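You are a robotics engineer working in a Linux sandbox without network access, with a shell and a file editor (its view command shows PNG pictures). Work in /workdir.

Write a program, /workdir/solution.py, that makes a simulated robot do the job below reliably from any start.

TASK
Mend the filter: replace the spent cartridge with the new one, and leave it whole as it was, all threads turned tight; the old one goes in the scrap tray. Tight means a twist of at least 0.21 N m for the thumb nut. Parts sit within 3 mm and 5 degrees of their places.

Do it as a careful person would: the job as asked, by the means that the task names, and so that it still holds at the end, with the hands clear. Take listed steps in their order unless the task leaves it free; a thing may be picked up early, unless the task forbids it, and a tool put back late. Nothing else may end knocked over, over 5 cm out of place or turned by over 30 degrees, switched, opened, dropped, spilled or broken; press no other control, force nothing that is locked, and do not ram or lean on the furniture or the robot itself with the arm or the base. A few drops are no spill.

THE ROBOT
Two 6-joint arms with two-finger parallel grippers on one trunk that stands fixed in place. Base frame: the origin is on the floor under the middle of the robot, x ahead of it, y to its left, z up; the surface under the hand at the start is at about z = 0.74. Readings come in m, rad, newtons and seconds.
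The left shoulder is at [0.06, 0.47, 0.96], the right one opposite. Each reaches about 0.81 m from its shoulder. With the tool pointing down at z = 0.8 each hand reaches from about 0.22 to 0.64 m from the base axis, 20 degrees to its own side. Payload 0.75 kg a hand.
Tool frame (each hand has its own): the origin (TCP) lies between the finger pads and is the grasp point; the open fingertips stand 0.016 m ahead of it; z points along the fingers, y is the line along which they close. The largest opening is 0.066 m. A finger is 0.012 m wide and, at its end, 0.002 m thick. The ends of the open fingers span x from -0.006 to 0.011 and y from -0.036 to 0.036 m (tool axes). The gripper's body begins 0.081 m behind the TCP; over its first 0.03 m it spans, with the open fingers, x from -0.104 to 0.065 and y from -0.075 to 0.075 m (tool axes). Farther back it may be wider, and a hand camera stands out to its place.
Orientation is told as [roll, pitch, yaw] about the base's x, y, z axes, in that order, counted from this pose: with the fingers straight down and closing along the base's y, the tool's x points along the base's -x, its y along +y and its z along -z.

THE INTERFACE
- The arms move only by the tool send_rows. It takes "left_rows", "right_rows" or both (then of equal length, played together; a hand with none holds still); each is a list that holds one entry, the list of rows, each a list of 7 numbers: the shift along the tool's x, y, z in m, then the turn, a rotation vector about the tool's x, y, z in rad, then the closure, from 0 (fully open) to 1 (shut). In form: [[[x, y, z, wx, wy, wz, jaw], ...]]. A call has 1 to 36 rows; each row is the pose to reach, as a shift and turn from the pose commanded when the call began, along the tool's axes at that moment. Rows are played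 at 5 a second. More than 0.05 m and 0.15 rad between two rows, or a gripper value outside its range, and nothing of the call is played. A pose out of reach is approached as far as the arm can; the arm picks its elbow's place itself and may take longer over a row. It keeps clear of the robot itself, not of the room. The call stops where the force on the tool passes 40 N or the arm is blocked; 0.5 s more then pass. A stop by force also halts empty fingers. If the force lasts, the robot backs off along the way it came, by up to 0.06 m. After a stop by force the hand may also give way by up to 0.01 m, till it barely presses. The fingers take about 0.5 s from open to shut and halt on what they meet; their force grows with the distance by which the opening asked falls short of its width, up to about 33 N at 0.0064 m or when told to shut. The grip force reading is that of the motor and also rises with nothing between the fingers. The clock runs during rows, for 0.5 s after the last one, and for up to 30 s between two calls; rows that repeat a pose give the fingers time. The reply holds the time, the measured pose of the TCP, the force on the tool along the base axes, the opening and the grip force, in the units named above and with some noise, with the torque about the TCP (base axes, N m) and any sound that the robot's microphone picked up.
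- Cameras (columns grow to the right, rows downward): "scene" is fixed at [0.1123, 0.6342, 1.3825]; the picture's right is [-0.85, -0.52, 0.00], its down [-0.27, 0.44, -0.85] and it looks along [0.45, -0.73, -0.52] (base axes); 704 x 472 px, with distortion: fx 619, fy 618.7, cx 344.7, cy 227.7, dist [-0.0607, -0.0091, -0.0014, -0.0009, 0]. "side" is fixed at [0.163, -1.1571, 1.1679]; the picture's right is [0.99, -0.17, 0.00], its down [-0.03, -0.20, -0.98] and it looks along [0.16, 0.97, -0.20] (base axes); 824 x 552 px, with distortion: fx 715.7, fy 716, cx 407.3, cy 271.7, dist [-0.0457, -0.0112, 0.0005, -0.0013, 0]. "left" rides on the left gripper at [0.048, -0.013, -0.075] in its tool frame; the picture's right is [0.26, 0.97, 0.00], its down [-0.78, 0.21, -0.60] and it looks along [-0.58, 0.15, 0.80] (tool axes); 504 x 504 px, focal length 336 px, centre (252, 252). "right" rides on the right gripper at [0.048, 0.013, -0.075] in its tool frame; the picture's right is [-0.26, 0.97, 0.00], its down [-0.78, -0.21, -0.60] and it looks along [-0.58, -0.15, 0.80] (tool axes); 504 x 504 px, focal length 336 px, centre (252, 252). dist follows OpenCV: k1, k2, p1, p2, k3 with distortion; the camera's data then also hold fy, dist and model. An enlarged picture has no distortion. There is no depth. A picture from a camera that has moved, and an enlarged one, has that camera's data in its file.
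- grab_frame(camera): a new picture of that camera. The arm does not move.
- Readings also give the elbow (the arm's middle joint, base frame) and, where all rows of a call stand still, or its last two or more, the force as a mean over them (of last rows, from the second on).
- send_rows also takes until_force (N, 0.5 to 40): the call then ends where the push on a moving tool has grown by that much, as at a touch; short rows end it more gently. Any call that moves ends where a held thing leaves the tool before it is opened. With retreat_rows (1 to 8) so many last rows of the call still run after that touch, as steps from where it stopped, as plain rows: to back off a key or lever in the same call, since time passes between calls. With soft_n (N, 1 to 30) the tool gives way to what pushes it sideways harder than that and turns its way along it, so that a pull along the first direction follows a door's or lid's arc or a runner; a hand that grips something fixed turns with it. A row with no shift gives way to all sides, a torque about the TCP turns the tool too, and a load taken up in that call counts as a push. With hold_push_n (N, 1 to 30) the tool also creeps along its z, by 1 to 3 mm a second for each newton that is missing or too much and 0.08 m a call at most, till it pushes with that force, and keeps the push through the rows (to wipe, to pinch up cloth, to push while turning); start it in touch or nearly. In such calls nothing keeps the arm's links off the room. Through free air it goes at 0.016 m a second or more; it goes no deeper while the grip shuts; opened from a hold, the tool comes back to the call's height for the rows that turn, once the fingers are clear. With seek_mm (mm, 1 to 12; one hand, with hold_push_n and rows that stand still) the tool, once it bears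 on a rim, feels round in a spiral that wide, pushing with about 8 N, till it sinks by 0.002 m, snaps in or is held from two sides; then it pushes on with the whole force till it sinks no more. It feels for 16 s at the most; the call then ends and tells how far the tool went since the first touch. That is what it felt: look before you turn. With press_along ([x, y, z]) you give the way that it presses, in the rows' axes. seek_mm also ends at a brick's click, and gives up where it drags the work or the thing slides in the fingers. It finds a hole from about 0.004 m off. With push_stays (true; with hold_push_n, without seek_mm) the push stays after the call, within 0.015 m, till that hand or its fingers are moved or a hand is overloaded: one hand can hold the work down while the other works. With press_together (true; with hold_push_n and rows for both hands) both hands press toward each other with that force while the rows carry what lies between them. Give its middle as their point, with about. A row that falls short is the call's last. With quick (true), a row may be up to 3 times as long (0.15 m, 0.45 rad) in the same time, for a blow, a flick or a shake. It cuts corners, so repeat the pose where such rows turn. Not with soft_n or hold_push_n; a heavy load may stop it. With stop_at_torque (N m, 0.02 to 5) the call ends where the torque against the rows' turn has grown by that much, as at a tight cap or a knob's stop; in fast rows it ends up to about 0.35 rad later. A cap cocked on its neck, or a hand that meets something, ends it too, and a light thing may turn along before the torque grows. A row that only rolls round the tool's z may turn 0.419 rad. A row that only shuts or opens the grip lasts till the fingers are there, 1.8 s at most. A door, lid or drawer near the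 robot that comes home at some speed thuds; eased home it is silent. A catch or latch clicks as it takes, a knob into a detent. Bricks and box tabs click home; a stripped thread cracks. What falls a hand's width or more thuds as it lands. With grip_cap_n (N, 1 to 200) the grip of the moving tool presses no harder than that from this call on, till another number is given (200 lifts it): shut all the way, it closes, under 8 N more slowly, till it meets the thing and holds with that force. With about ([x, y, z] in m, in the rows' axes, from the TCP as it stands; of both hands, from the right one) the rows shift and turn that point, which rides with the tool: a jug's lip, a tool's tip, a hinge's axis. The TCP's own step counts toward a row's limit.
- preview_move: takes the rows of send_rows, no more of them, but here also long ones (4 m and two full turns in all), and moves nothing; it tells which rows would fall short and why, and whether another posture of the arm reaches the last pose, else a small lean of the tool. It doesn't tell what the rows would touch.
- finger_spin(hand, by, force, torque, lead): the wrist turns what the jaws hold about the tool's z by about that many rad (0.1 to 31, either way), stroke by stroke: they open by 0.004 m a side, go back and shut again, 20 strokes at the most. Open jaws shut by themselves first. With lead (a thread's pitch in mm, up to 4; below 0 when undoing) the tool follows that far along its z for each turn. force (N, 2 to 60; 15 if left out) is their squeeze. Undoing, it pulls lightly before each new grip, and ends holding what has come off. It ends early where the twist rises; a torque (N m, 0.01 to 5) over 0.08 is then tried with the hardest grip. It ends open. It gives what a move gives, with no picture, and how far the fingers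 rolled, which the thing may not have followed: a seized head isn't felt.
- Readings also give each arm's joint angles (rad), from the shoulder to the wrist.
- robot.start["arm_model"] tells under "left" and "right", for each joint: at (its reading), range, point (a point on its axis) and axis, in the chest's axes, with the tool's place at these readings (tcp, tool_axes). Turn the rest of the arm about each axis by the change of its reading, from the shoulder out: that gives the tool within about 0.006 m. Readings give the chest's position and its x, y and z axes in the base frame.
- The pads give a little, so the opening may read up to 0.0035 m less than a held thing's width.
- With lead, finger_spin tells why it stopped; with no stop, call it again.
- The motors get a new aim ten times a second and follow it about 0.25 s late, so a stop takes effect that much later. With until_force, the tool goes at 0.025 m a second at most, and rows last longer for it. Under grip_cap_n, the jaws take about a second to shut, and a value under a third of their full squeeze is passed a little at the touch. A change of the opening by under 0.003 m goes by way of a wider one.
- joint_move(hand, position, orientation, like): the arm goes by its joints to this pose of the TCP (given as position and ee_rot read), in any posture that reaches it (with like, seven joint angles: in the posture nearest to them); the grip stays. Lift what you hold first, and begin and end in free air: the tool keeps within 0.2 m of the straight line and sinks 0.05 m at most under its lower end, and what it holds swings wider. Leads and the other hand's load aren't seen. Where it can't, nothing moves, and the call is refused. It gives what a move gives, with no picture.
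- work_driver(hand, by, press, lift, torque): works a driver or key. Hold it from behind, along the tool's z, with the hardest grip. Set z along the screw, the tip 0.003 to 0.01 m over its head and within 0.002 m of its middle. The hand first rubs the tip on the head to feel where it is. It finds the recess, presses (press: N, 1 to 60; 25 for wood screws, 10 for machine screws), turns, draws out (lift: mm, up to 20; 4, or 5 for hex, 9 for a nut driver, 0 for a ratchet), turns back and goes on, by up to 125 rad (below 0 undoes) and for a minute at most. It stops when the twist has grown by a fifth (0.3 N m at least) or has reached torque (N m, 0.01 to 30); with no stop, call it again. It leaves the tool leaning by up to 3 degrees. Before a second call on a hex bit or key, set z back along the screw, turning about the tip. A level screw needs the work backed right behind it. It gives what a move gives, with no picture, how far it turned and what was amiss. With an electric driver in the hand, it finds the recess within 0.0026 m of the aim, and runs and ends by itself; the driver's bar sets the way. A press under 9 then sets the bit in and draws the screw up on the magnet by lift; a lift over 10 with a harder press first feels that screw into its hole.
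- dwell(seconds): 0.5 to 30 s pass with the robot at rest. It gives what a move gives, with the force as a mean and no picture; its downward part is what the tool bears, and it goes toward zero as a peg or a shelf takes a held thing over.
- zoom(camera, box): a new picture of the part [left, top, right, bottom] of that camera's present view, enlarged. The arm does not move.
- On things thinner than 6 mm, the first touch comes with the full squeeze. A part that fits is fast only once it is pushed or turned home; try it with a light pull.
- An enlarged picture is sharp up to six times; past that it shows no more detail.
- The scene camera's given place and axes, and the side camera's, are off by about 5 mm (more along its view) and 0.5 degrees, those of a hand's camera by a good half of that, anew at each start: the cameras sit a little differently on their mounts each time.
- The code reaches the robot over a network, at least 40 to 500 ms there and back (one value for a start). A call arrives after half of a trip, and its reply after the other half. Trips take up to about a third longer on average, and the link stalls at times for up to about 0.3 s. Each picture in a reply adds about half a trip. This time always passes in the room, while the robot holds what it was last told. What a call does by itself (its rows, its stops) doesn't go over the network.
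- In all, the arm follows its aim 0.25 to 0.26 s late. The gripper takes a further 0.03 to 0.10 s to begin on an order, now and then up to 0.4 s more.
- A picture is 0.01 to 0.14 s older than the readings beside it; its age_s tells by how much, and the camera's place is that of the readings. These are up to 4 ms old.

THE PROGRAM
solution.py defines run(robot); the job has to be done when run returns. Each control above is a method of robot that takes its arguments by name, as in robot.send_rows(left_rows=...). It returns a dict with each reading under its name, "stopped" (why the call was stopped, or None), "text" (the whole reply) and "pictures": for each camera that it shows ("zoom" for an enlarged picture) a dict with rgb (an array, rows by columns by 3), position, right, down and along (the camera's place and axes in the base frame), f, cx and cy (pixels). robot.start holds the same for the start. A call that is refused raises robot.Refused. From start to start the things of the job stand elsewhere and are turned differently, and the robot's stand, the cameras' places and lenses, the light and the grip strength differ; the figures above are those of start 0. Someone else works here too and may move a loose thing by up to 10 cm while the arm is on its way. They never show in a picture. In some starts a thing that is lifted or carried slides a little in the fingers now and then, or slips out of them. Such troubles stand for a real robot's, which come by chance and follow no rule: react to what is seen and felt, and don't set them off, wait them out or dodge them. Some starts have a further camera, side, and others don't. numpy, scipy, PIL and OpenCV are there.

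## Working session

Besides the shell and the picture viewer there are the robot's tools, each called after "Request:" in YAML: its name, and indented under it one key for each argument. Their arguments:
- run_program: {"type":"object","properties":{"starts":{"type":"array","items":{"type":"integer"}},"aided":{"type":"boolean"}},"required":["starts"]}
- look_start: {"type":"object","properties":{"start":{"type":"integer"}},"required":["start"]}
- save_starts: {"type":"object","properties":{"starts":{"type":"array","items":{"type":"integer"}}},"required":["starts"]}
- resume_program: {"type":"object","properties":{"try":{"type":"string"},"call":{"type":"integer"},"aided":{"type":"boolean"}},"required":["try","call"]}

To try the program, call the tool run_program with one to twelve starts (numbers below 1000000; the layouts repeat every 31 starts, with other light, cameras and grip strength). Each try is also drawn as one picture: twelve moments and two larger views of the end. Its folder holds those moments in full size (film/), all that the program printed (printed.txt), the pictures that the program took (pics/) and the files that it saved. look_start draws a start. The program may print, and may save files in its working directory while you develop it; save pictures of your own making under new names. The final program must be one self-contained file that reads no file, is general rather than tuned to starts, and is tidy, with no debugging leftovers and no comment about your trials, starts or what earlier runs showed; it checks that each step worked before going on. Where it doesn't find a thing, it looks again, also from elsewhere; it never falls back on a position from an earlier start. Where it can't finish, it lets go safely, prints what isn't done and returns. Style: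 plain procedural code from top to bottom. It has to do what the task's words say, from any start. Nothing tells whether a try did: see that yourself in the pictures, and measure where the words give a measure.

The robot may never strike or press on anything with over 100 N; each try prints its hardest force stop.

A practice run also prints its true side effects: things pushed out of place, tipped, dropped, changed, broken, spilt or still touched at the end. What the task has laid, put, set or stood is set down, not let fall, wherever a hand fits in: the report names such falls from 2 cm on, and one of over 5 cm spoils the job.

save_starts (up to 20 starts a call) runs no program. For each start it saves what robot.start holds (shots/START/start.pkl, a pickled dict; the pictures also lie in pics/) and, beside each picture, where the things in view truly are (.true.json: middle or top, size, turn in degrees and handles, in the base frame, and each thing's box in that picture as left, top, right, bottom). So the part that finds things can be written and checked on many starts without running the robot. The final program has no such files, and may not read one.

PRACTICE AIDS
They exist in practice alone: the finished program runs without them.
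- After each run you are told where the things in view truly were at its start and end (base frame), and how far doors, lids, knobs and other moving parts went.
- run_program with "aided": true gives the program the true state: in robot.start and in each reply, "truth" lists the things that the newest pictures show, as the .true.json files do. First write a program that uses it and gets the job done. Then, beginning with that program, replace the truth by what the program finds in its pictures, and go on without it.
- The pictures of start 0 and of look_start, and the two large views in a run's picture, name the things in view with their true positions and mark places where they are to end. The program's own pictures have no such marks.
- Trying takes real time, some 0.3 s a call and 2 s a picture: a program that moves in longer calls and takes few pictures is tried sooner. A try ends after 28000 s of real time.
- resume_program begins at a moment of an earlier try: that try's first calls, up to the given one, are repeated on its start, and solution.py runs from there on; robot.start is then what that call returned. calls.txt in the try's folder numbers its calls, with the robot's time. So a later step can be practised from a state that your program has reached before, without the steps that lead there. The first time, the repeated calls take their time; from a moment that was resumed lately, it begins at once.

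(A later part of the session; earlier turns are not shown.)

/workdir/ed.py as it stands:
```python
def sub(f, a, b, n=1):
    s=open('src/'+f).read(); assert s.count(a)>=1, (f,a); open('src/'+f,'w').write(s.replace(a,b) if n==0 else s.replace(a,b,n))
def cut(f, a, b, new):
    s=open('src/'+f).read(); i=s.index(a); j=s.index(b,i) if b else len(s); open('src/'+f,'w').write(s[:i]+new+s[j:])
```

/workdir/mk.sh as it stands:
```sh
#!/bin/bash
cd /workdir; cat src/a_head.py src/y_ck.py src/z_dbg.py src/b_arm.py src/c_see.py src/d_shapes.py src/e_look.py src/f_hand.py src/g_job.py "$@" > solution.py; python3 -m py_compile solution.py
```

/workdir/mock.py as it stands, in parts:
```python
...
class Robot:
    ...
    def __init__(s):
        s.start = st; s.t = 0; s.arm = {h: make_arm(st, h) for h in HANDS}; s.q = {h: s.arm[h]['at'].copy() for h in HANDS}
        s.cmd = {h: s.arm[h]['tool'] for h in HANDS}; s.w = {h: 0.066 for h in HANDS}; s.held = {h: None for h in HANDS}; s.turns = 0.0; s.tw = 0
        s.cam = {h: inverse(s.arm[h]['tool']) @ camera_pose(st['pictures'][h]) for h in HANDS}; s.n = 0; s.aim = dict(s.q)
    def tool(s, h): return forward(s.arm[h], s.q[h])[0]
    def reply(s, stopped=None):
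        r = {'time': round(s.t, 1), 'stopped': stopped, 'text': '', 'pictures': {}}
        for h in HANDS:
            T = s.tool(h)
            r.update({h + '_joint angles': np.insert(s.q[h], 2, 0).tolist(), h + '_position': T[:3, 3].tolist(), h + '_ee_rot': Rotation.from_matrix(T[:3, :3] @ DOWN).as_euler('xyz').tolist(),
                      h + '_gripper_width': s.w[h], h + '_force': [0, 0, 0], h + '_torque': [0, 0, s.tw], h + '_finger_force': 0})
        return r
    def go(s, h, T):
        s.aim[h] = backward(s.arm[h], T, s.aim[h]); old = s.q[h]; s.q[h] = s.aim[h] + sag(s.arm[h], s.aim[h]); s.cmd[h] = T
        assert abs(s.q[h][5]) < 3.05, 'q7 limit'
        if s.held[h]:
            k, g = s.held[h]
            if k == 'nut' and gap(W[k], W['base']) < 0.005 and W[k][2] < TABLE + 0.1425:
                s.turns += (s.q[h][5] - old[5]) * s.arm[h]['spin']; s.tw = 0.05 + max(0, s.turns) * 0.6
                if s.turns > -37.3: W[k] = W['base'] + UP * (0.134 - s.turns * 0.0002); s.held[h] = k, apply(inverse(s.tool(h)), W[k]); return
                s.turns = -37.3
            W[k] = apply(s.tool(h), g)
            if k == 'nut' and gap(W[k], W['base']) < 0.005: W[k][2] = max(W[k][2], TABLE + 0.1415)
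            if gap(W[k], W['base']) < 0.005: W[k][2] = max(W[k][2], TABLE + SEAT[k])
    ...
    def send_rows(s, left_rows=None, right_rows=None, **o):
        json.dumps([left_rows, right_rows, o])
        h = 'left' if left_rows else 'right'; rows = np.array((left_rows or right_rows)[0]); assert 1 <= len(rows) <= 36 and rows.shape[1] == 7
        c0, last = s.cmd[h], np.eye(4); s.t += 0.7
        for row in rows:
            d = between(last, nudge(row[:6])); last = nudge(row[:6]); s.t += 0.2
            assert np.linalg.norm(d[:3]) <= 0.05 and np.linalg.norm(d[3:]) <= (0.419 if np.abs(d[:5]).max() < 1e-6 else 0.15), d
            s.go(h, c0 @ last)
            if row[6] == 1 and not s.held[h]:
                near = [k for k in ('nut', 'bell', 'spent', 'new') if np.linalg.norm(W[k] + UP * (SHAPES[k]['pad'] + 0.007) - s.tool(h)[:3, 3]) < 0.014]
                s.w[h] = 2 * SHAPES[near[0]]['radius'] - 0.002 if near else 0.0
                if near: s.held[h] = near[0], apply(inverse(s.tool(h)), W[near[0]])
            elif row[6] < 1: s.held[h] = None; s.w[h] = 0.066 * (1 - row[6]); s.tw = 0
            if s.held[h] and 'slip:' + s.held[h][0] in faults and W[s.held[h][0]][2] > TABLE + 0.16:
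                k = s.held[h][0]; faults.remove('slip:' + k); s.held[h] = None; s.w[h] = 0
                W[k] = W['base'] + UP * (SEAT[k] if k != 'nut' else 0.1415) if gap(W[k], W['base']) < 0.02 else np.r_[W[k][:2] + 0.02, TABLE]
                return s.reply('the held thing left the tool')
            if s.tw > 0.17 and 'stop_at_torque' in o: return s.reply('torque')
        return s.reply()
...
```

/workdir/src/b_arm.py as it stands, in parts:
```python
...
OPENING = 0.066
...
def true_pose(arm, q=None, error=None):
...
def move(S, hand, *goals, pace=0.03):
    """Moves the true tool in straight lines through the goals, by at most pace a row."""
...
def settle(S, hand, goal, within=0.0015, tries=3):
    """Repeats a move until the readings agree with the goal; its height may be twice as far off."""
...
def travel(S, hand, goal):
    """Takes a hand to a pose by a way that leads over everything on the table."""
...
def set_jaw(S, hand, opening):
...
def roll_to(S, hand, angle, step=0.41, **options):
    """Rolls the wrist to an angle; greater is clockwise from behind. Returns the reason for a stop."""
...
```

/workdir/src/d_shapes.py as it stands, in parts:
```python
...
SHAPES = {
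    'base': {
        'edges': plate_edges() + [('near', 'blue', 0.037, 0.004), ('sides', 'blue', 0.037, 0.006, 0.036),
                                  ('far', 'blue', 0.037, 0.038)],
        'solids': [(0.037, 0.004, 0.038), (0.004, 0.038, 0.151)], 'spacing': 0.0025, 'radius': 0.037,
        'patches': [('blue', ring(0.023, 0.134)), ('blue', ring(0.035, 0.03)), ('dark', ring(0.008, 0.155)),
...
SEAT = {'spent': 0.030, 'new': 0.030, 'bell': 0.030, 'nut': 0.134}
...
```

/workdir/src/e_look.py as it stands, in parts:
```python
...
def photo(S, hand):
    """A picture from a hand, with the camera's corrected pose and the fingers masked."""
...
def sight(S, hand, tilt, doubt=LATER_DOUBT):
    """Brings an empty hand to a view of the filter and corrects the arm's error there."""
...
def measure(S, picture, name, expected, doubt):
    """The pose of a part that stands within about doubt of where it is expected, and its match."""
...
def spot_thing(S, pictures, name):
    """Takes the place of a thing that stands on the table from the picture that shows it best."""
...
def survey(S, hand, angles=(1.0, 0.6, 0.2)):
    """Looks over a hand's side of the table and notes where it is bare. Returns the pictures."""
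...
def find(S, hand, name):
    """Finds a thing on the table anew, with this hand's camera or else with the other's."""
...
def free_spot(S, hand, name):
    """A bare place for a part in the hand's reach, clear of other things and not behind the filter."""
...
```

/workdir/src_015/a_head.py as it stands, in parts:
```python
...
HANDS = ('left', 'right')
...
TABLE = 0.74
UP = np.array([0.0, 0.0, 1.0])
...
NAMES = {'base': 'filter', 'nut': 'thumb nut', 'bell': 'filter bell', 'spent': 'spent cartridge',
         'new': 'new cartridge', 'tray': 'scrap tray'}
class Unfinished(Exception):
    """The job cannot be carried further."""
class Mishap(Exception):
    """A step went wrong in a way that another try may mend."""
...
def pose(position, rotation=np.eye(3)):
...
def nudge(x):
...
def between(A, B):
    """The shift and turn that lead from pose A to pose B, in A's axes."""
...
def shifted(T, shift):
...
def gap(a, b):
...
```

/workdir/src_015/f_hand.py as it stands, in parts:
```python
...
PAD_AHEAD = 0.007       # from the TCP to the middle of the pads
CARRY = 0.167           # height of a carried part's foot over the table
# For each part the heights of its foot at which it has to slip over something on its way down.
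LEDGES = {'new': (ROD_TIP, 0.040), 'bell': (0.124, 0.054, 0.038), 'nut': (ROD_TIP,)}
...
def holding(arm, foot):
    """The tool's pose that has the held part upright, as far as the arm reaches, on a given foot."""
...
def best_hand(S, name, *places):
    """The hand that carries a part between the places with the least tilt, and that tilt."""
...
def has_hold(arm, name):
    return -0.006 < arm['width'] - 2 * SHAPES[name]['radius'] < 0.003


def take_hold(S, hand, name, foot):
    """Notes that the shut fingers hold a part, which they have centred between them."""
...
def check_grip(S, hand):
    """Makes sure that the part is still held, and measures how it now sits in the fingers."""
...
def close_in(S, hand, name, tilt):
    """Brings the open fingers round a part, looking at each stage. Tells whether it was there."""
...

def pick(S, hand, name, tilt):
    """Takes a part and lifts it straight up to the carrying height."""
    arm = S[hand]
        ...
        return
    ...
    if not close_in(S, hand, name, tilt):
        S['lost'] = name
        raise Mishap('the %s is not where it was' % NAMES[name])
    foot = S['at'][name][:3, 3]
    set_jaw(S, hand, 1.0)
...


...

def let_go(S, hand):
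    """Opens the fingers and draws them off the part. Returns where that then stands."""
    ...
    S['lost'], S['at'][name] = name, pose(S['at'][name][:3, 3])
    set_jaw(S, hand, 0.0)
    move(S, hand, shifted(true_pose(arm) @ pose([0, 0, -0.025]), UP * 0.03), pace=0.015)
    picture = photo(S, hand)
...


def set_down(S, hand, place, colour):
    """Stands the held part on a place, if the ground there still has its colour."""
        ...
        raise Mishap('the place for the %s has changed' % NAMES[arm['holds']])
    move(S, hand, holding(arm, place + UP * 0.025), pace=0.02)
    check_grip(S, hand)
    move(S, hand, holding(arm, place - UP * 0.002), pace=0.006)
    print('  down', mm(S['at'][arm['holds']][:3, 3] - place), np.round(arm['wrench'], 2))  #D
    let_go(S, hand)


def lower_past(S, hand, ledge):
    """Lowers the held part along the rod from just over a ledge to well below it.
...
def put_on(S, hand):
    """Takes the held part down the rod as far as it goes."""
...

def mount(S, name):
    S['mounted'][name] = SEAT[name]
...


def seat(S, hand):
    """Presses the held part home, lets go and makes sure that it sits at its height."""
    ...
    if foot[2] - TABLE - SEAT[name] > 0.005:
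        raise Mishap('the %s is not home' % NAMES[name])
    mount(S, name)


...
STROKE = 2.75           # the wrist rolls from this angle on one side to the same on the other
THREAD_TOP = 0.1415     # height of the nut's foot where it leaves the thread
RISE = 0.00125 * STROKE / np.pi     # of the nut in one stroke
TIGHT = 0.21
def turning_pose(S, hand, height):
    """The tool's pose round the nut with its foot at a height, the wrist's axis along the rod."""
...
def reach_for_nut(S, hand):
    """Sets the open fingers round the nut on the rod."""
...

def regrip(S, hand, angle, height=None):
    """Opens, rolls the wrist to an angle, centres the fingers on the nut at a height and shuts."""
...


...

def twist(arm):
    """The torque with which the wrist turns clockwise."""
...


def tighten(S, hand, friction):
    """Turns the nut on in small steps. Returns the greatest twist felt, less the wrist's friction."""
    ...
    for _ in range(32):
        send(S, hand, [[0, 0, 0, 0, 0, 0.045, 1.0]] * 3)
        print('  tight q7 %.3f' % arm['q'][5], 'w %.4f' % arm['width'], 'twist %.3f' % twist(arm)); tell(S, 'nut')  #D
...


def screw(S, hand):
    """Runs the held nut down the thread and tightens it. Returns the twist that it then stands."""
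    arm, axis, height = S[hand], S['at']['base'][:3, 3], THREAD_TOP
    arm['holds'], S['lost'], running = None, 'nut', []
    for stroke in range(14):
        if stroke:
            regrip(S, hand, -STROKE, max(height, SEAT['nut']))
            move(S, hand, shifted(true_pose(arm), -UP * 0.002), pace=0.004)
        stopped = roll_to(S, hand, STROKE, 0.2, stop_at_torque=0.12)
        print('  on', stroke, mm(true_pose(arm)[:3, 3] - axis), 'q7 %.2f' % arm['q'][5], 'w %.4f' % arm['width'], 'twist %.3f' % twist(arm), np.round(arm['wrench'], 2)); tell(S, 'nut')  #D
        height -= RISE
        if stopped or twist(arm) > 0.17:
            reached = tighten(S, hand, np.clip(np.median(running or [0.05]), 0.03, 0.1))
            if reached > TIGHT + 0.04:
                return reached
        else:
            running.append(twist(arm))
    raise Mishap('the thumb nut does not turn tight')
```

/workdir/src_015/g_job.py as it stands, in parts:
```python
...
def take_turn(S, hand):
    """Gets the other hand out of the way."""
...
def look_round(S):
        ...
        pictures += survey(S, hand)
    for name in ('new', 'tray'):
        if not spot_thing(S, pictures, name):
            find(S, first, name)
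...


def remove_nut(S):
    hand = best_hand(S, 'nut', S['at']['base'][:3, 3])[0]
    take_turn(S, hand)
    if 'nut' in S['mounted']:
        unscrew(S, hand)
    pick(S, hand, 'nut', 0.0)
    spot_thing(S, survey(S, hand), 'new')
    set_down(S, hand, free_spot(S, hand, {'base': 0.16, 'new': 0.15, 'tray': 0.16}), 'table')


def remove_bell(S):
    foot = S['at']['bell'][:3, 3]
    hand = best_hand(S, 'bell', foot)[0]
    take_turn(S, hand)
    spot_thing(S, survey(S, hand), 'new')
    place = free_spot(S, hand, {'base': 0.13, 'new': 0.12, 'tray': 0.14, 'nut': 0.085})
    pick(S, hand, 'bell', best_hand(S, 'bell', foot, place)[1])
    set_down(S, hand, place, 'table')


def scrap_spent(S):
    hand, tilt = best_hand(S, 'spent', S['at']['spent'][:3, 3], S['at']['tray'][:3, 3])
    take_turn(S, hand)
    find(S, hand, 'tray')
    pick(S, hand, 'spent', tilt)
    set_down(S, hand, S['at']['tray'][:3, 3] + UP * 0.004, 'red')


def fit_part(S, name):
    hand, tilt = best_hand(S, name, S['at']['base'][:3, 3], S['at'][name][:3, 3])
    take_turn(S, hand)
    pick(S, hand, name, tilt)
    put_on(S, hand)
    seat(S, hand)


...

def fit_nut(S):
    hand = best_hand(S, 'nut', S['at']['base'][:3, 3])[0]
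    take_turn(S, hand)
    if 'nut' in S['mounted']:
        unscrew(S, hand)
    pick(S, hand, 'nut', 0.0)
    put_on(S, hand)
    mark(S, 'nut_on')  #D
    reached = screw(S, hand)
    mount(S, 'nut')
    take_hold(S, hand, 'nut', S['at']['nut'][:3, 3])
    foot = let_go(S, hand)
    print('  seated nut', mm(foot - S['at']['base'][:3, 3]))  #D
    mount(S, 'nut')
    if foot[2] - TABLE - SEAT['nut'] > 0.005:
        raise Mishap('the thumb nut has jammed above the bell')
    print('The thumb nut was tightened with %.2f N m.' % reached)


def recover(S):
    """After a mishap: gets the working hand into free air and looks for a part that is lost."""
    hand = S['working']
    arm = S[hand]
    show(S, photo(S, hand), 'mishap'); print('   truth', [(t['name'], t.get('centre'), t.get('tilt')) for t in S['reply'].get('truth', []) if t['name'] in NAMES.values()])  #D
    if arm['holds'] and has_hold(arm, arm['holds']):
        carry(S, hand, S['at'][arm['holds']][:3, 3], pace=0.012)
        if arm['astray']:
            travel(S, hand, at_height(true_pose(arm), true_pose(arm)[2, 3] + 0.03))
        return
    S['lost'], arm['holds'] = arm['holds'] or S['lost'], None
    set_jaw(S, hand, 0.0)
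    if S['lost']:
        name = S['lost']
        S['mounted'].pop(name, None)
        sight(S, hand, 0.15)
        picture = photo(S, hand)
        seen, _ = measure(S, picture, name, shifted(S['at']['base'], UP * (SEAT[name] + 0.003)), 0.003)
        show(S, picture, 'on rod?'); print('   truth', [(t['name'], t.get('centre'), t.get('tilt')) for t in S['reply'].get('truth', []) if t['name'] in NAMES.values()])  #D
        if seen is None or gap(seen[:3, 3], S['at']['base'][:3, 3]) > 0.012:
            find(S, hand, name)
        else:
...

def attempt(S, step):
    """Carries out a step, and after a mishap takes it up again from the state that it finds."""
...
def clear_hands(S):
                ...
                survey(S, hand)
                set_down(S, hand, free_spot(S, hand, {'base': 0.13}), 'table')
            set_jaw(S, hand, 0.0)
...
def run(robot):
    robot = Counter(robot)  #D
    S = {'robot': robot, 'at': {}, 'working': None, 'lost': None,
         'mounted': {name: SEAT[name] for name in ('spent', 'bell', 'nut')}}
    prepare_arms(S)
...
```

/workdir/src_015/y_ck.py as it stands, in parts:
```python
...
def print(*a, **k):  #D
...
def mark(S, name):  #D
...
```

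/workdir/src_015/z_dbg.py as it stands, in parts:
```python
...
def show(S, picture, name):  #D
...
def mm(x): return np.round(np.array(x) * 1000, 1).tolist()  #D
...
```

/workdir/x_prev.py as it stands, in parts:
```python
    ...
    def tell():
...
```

```bash
cd /workdir; python3 - <<'E'
from ed import *
f='f_hand.py'
sub(f,'CARRY = 0.167 ','CARRY = 0.170 ')
sub(f,"    return -0.006 < arm['width'] - 2 * SHAPES[name]['radius'] < 0.003","    return arm['squeeze'] > 4 and -0.006 < arm['width'] - 2 * SHAPES[name]['radius'] < 0.003")
cut(f,'def pick(','def let_go','''def shut_on(S, hand, name):
    """Shuts the fingers as far as a firm hold of the part needs."""
    set_jaw(S, hand, SHAPES[name]['shut'])
    if not has_hold(S[hand], name):
        S['lost'] = name
        raise Mishap('the fingers missed the %s' % NAMES[name])


def pick(S, hand, name, tilt):
    """Takes a part from the table, or lifts it off the rod."""
    if S[hand]['holds'] == name:
        return
    sight(S, hand, tilt)
    if not close_in(S, hand, name, tilt):
        S['lost'] = name
        raise Mishap('the %s is not where it was' % NAMES[name])
    foot, on_rod = S['at'][name][:3, 3], name in S['mounted']
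    shut_on(S, hand, name)
    take_hold(S, hand, name, foot)
    tell(S, name)  #D
    if on_rod:
        carry(S, hand, foot, pace=0.015)


def carry(S, hand, place, pace=0.02):
    """Lifts the held part and carries it to above a place. Returns the picture taken there."""
    arm = S[hand]
    feet = [S['at'][arm['holds']][:3, 3], place]
    move(S, hand, *[holding(arm, np.r_[foot[:2], TABLE + CARRY]) for foot in feet], pace=pace)
    return check_grip(S, hand)


''')
sub(f,"    set_jaw(S, hand, 0.0)\n","    set_jaw(S, hand, OPENING)\n")
sub(f,"""    move(S, hand, holding(arm, place + UP * 0.025), pace=0.02)""","""    move(S, hand, holding(arm, place + UP * 0.028), pace=0.02)""")
sub(f,"""np.round(arm['wrench'], 2))  #D
    let_go(S, hand)
""","""np.round(arm['wrench'], 2))  #D
    if S['at'][arm['holds']][2, 3] - place[2] > 0.012:
        raise Mishap('the %s has come down on something' % NAMES[arm['holds']])
    let_go(S, hand)
""")
cut(f,'def mount(','def seat','''def mount(S, name, height):
    S['mounted'][name] = height
    S['at'][name] = shifted(S['at']['base'], UP * height)


''')
sub(f,"""        raise Mishap('the %s is not home' % NAMES[name])
    mount(S, name)""","""        S['lost'] = name
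        raise Mishap('the %s is not home' % NAMES[name])
    mount(S, name, SEAT[name])""")
cut(f,'def regrip','def twist','''def regrip(S, hand, angle):
    """Opens, rolls the wrist to an angle, centres the fingers on the nut and shuts."""
    set_jaw(S, hand, 0.046)
    roll_to(S, hand, angle)
    goal = turning_pose(S, hand, np.clip(S['nut height'], SEAT['nut'], THREAD_TOP))
    settle(S, hand, goal @ nudge(between(goal, true_pose(S[hand])) * [0, 0, 0, 0, 0, 1]), 0.0017)
    shut_on(S, hand, 'nut')


def comes_off(S, hand):
    """Pulls lightly at the nut. If it follows, it is lifted clear of the rod."""
    arm = S[hand]
    start = true_pose(arm)
    move(S, hand, shifted(start, UP * 0.012), pace=0.004)
    print('  pull', mm(true_pose(arm)[:3, 3] - start[:3, 3]), np.round(arm['wrench'], 2)); tell(S, 'nut')  #D
    rise = true_pose(arm)[2, 3] - start[2, 3]
    if rise < 0.0035:
        move(S, hand, start, pace=0.004)
        return False
    take_hold(S, hand, 'nut', S['at']['base'][:3, 3] + UP * (THREAD_TOP + rise))
    move(S, hand, shifted(start, UP * 0.028), pace=0.006)
    return True


def unscrew(S, hand):
    """Undoes the nut and lifts it off the rod."""
    reach_for_nut(S, hand)
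    shut_on(S, hand, 'nut')
    for _ in range(14):
        if S['nut height'] >= THREAD_TOP and comes_off(S, hand):
            roll_to(S, hand, 0.0)
            check_grip(S, hand)
            return
        regrip(S, hand, STROKE)
        stopped = roll_to(S, hand, -STROKE)
        S['nut height'] += RISE
        print('  undo', mm(true_pose(S[hand])[:3, 3] - S['at']['base'][:3, 3]), 'w %.4f' % S[hand]['width'], S[hand]['squeeze'], np.round(S[hand]['wrench'], 2)); tell(S, 'nut')  #D
        if stopped:
            raise Mishap(stopped)
    raise Unfinished('the thumb nut does not come off')


''')
sub(f,"0.045, 1.0]] * 3)","0.045, arm['jaw']]] * 3)")
cut(f,'def screw(',None,'''def screw(S, hand):
    """Runs the nut in the fingers down the thread and tightens it. Returns the twist that it then stands."""
    arm, running = S[hand], []
    for _ in range(14):
        stopped = roll_to(S, hand, STROKE, 0.2, stop_at_torque=0.12)
        print('  on', mm(true_pose(arm)[:3, 3] - S['at']['base'][:3, 3]), 'q7 %.2f' % arm['q'][5], 'w %.4f' % arm['width'], 'twist %.3f' % twist(arm), np.round(arm['wrench'], 2)); tell(S, 'nut')  #D
        S['nut height'] = max(S['nut height'] - RISE, SEAT['nut'])
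        if not has_hold(arm, 'nut'):
            raise Mishap('the thumb nut has left the fingers')
        if stopped or twist(arm) > 0.17:
            reached = tighten(S, hand, np.clip(np.median(running or [0.05]), 0.03, 0.1))
            if reached > TIGHT + 0.04:
                return reached
        else:
            running.append(twist(arm))
        regrip(S, hand, -STROKE)
        move(S, hand, shifted(true_pose(arm), -UP * 0.002), pace=0.004)
    raise Mishap('the thumb nut does not turn tight')


''')
g='g_job.py'
sub(g,"""    for name in ('new', 'tray'):
""","""    S['bare at first'] = S['left']['bare'] | S['right']['bare']
    for name in ('new', 'tray'):
""")
cut(g,'def remove_nut','def fit_part','''def remove_nut(S):
    hand = best_hand(S, 'nut', S['at']['base'][:3, 3])[0]
    take_turn(S, hand)
    spot_thing(S, survey(S, hand), 'new')
    place = free_spot(S, hand, 'nut')
    if 'nut' in S['mounted']:
        unscrew(S, hand)
    pick(S, hand, 'nut', 0.0)
    set_down(S, hand, place, 'table')


def remove_bell(S):
    foot = S['at']['bell'][:3, 3]
    hand = best_hand(S, 'bell', foot)[0]
    take_turn(S, hand)
    spot_thing(S, survey(S, hand), 'new')
    place = free_spot(S, hand, 'bell')
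    pick(S, hand, 'bell', best_hand(S, 'bell', foot, place)[1])
    set_down(S, hand, place, 'table')


def scrap_spent(S):
    hand, tilt = best_hand(S, 'spent', S['at']['spent'][:3, 3], S['at']['tray'][:3, 3])
    take_turn(S, hand)
    find(S, hand, 'tray')
    pick(S, hand, 'spent', tilt)
    set_down(S, hand, S['at']['tray'][:3, 3] + UP * 0.004, 'ruddy')
    find(S, hand, 'tray')
    print('  tray', mm(S['at']['spent'][:3, 3] - S['at']['tray'][:3, 3]))  #D
    if gap(S['at']['spent'][:3, 3], S['at']['tray'][:3, 3]) > 0.06:
        raise Mishap('the spent cartridge is not in the tray')


''')
cut(g,'def fit_nut','def attempt','''def fit_nut(S):
    hand = best_hand(S, 'nut', S['at']['base'][:3, 3])[0]
    take_turn(S, hand)
    if 'nut' in S['mounted']:
        reach_for_nut(S, hand)
        shut_on(S, hand, 'nut')
    else:
        pick(S, hand, 'nut', 0.0)
        put_on(S, hand)
        mark(S, 'nut_on')  #D
        S['nut height'] = THREAD_TOP
    S[hand]['holds'], S['lost'] = None, 'nut'
    reached = screw(S, hand)
    take_hold(S, hand, 'nut', S['at']['base'][:3, 3] + UP * SEAT['nut'])
    foot = let_go(S, hand)
    print('  seated nut', mm(foot - S['at']['base'][:3, 3]))  #D
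    mount(S, 'nut', SEAT['nut'])
    if foot[2] - TABLE - SEAT['nut'] > 0.005:
        S['nut height'] = THREAD_TOP
        unscrew(S, hand)
        raise Mishap('the thumb nut jammed above the bell')
    print('The thumb nut was tightened with %.2f N m.' % reached)


def look_on_rod(S, hand, name):
    """Tells whether a lost part sits on the rod, and notes it there."""
    axis = S['at']['base'][:3, 3]
    S['mounted'].pop(name, None)
    sight(S, hand, 0.15)
    picture = photo(S, hand)
    heights = [SEAT[name] + 0.003] + [z for z in LEDGES.get(name, ()) if z < 0.1]
    seen, _ = max((measure(S, picture, name, pose(axis + UP * z), 0.003) for z in heights), key=lambda m: m[1])
    show(S, picture, 'on rod?')  #D
    if seen is not None and gap(seen[:3, 3], axis) < 0.012:
        mount(S, name, max(seen[2, 3] - TABLE, SEAT[name]))
    return name in S['mounted']


def recover(S):
    """After a mishap: gets the working hand into free air and looks for a part that is lost."""
    hand = S['working']
    arm = S[hand]
    show(S, photo(S, hand), 'mishap'); print('   truth', [(t['name'], t.get('centre'), t.get('tilt')) for t in S['reply'].get('truth', []) if t['name'] in NAMES.values()])  #D
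    if arm['holds'] and has_hold(arm, arm['holds']):
        carry(S, hand, S['at'][arm['holds']][:3, 3], pace=0.012)
        if arm['astray']:
            travel(S, hand, shifted(true_pose(arm), UP * 0.03))
        return
    S['lost'], arm['holds'] = arm['holds'] or S['lost'], None
    set_jaw(S, hand, OPENING)
    if S['lost'] and not look_on_rod(S, hand, S['lost']):
        find(S, hand, S['lost'])
    S['lost'] = None


''')
sub(g,"free_spot(S, hand, {'base': 0.13})","free_spot(S, hand, S[hand]['holds'])")
sub(g,"set_jaw(S, hand, 0.0)","set_jaw(S, hand, OPENING)")
sub(g,"'lost': None,\n","'lost': None, 'nut height': SEAT['nut'],\n")
s=open('mock.py').read()
s=s.replace("if row[6] == 1 and not s.held[h]:","if row[6] != s.jaw[h] and row[6] > s.jaw[h] and abs(row[6]-(1-0.046/0.066))>1e-6:").replace("if near else 0.0","if near else 0.066*(1-row[6])").replace("elif row[6] < 1:","elif row[6] != s.jaw[h]:")
s=s.replace("            if s.held[h] and 'slip:'","            s.jaw[h] = row[6]\n            if s.held[h] and 'slip:'").replace("s.n = 0;","s.n = 0; s.jaw = {h: 0 for h in HANDS};").replace("h + '_finger_force': 0","h + '_finger_force': 20 * bool(s.held[h])").replace("s.w[h] = 0\n","s.w[h] = 0.066*(1-row[6])\n")
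open('mock.py','w').write(s)
E
./mk.sh; export OPENBLAS_NUM_THREADS=1; for a in "0" "19 slip:bell slip:new slip:nut slip:spent" "10 slip:nut"; do python3 mock.py $a; done
```

```text
The thumb nut was tightened with 0.35 N m.
end t 429 {'base': [0.0, 0.0, 0.0], 'new': [-0.0, 0.0, 30.0], 'tray': [-10.0, -215.0, 0.0], 'spent': [-10.0, -215.0, 2.0], 'bell': [-0.0, 0.0, 30.0], 'nut': [0.0, 0.0, 134.0]}
Trying again: the held thing left the tool
Trying again: the thumb nut does not stand where it was put
Trying again: the thumb nut is not where it was
Trying again: the thumb nut is not where it was
Trying again: the thumb nut is not where it was
Trying again: the thumb nut is not where it was
Stopped: it kept going wrong. Not done: take the thumb nut off, take the bell off, put the spent cartridge in 
end t 266 {'base': [0.0, 0.0, 0.0], 'new': [-51.0, 155.0, 0.0], 'tray': [-10.0, -215.0, 0.0], 'spent': [0.0, 0.0, 30.0], 'bell': [0.0, 0.0, 30.0], 'nut': [-3.0, -160.0, -30.0]}
Trying again: the held thing left the tool
Trying again: the thumb nut does not stand where it was put
Trying again: the thumb nut is not where it was
Trying again: the thumb nut is not where it was
Trying again: the thumb nut is not where it was
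Trying again: the thumb nut is not where it was
Stopped: it kept going wrong. Not done: take the thumb nut off, take the bell off, put the spent cartridge in 
end t 270 {'base': [0.0, 0.0, 0.0], 'new': [-68.0, 107.0, 0.0], 'tray': [-10.0, -215.0, 0.0], 'spent': [0.0, 0.0, 30.0], 'bell': [0.0, 0.0, 30.0], 'nut': [-5.0, 206.0, -39.0]}
```

```bash
cd /workdir; sed -i "s/if s.turns > -37.3: W\[k\]/if s.turns > -37.25: W[k]/; s/s.turns = -37.3$/s.turns = max(s.turns, -37.3)/" mock.py; export OPENBLAS_NUM_THREADS=1; for a in "19 slip:bell slip:new slip:nut slip:spent" "10 slip:nut"; do python3 mock.py $a; done
```

```text
Trying again: the held thing left the tool
Trying again: the held thing left the tool
Trying again: the held thing left the tool
Trying again: the held thing left the tool
The thumb nut was tightened with 0.35 N m.
end t 527 {'base': [0.0, 0.0, 0.0], 'new': [-0.0, -0.0, 30.0], 'tray': [-10.0, -215.0, 0.0], 'spent': [-10.0, -215.0, 2.0], 'bell': [-0.0, -0.0, 30.0], 'nut': [0.0, 0.0, 134.0]}
Trying again: the held thing left the tool
The thumb nut was tightened with 0.34 N m.
end t 445 {'base': [0.0, 0.0, 0.0], 'new': [-0.0, 0.0, 30.0], 'tray': [-10.0, -215.0, 0.0], 'spent': [-10.0, -215.0, 2.0], 'bell': [-0.0, 0.0, 30.0], 'nut': [0.0, 0.0, 134.0]}
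```

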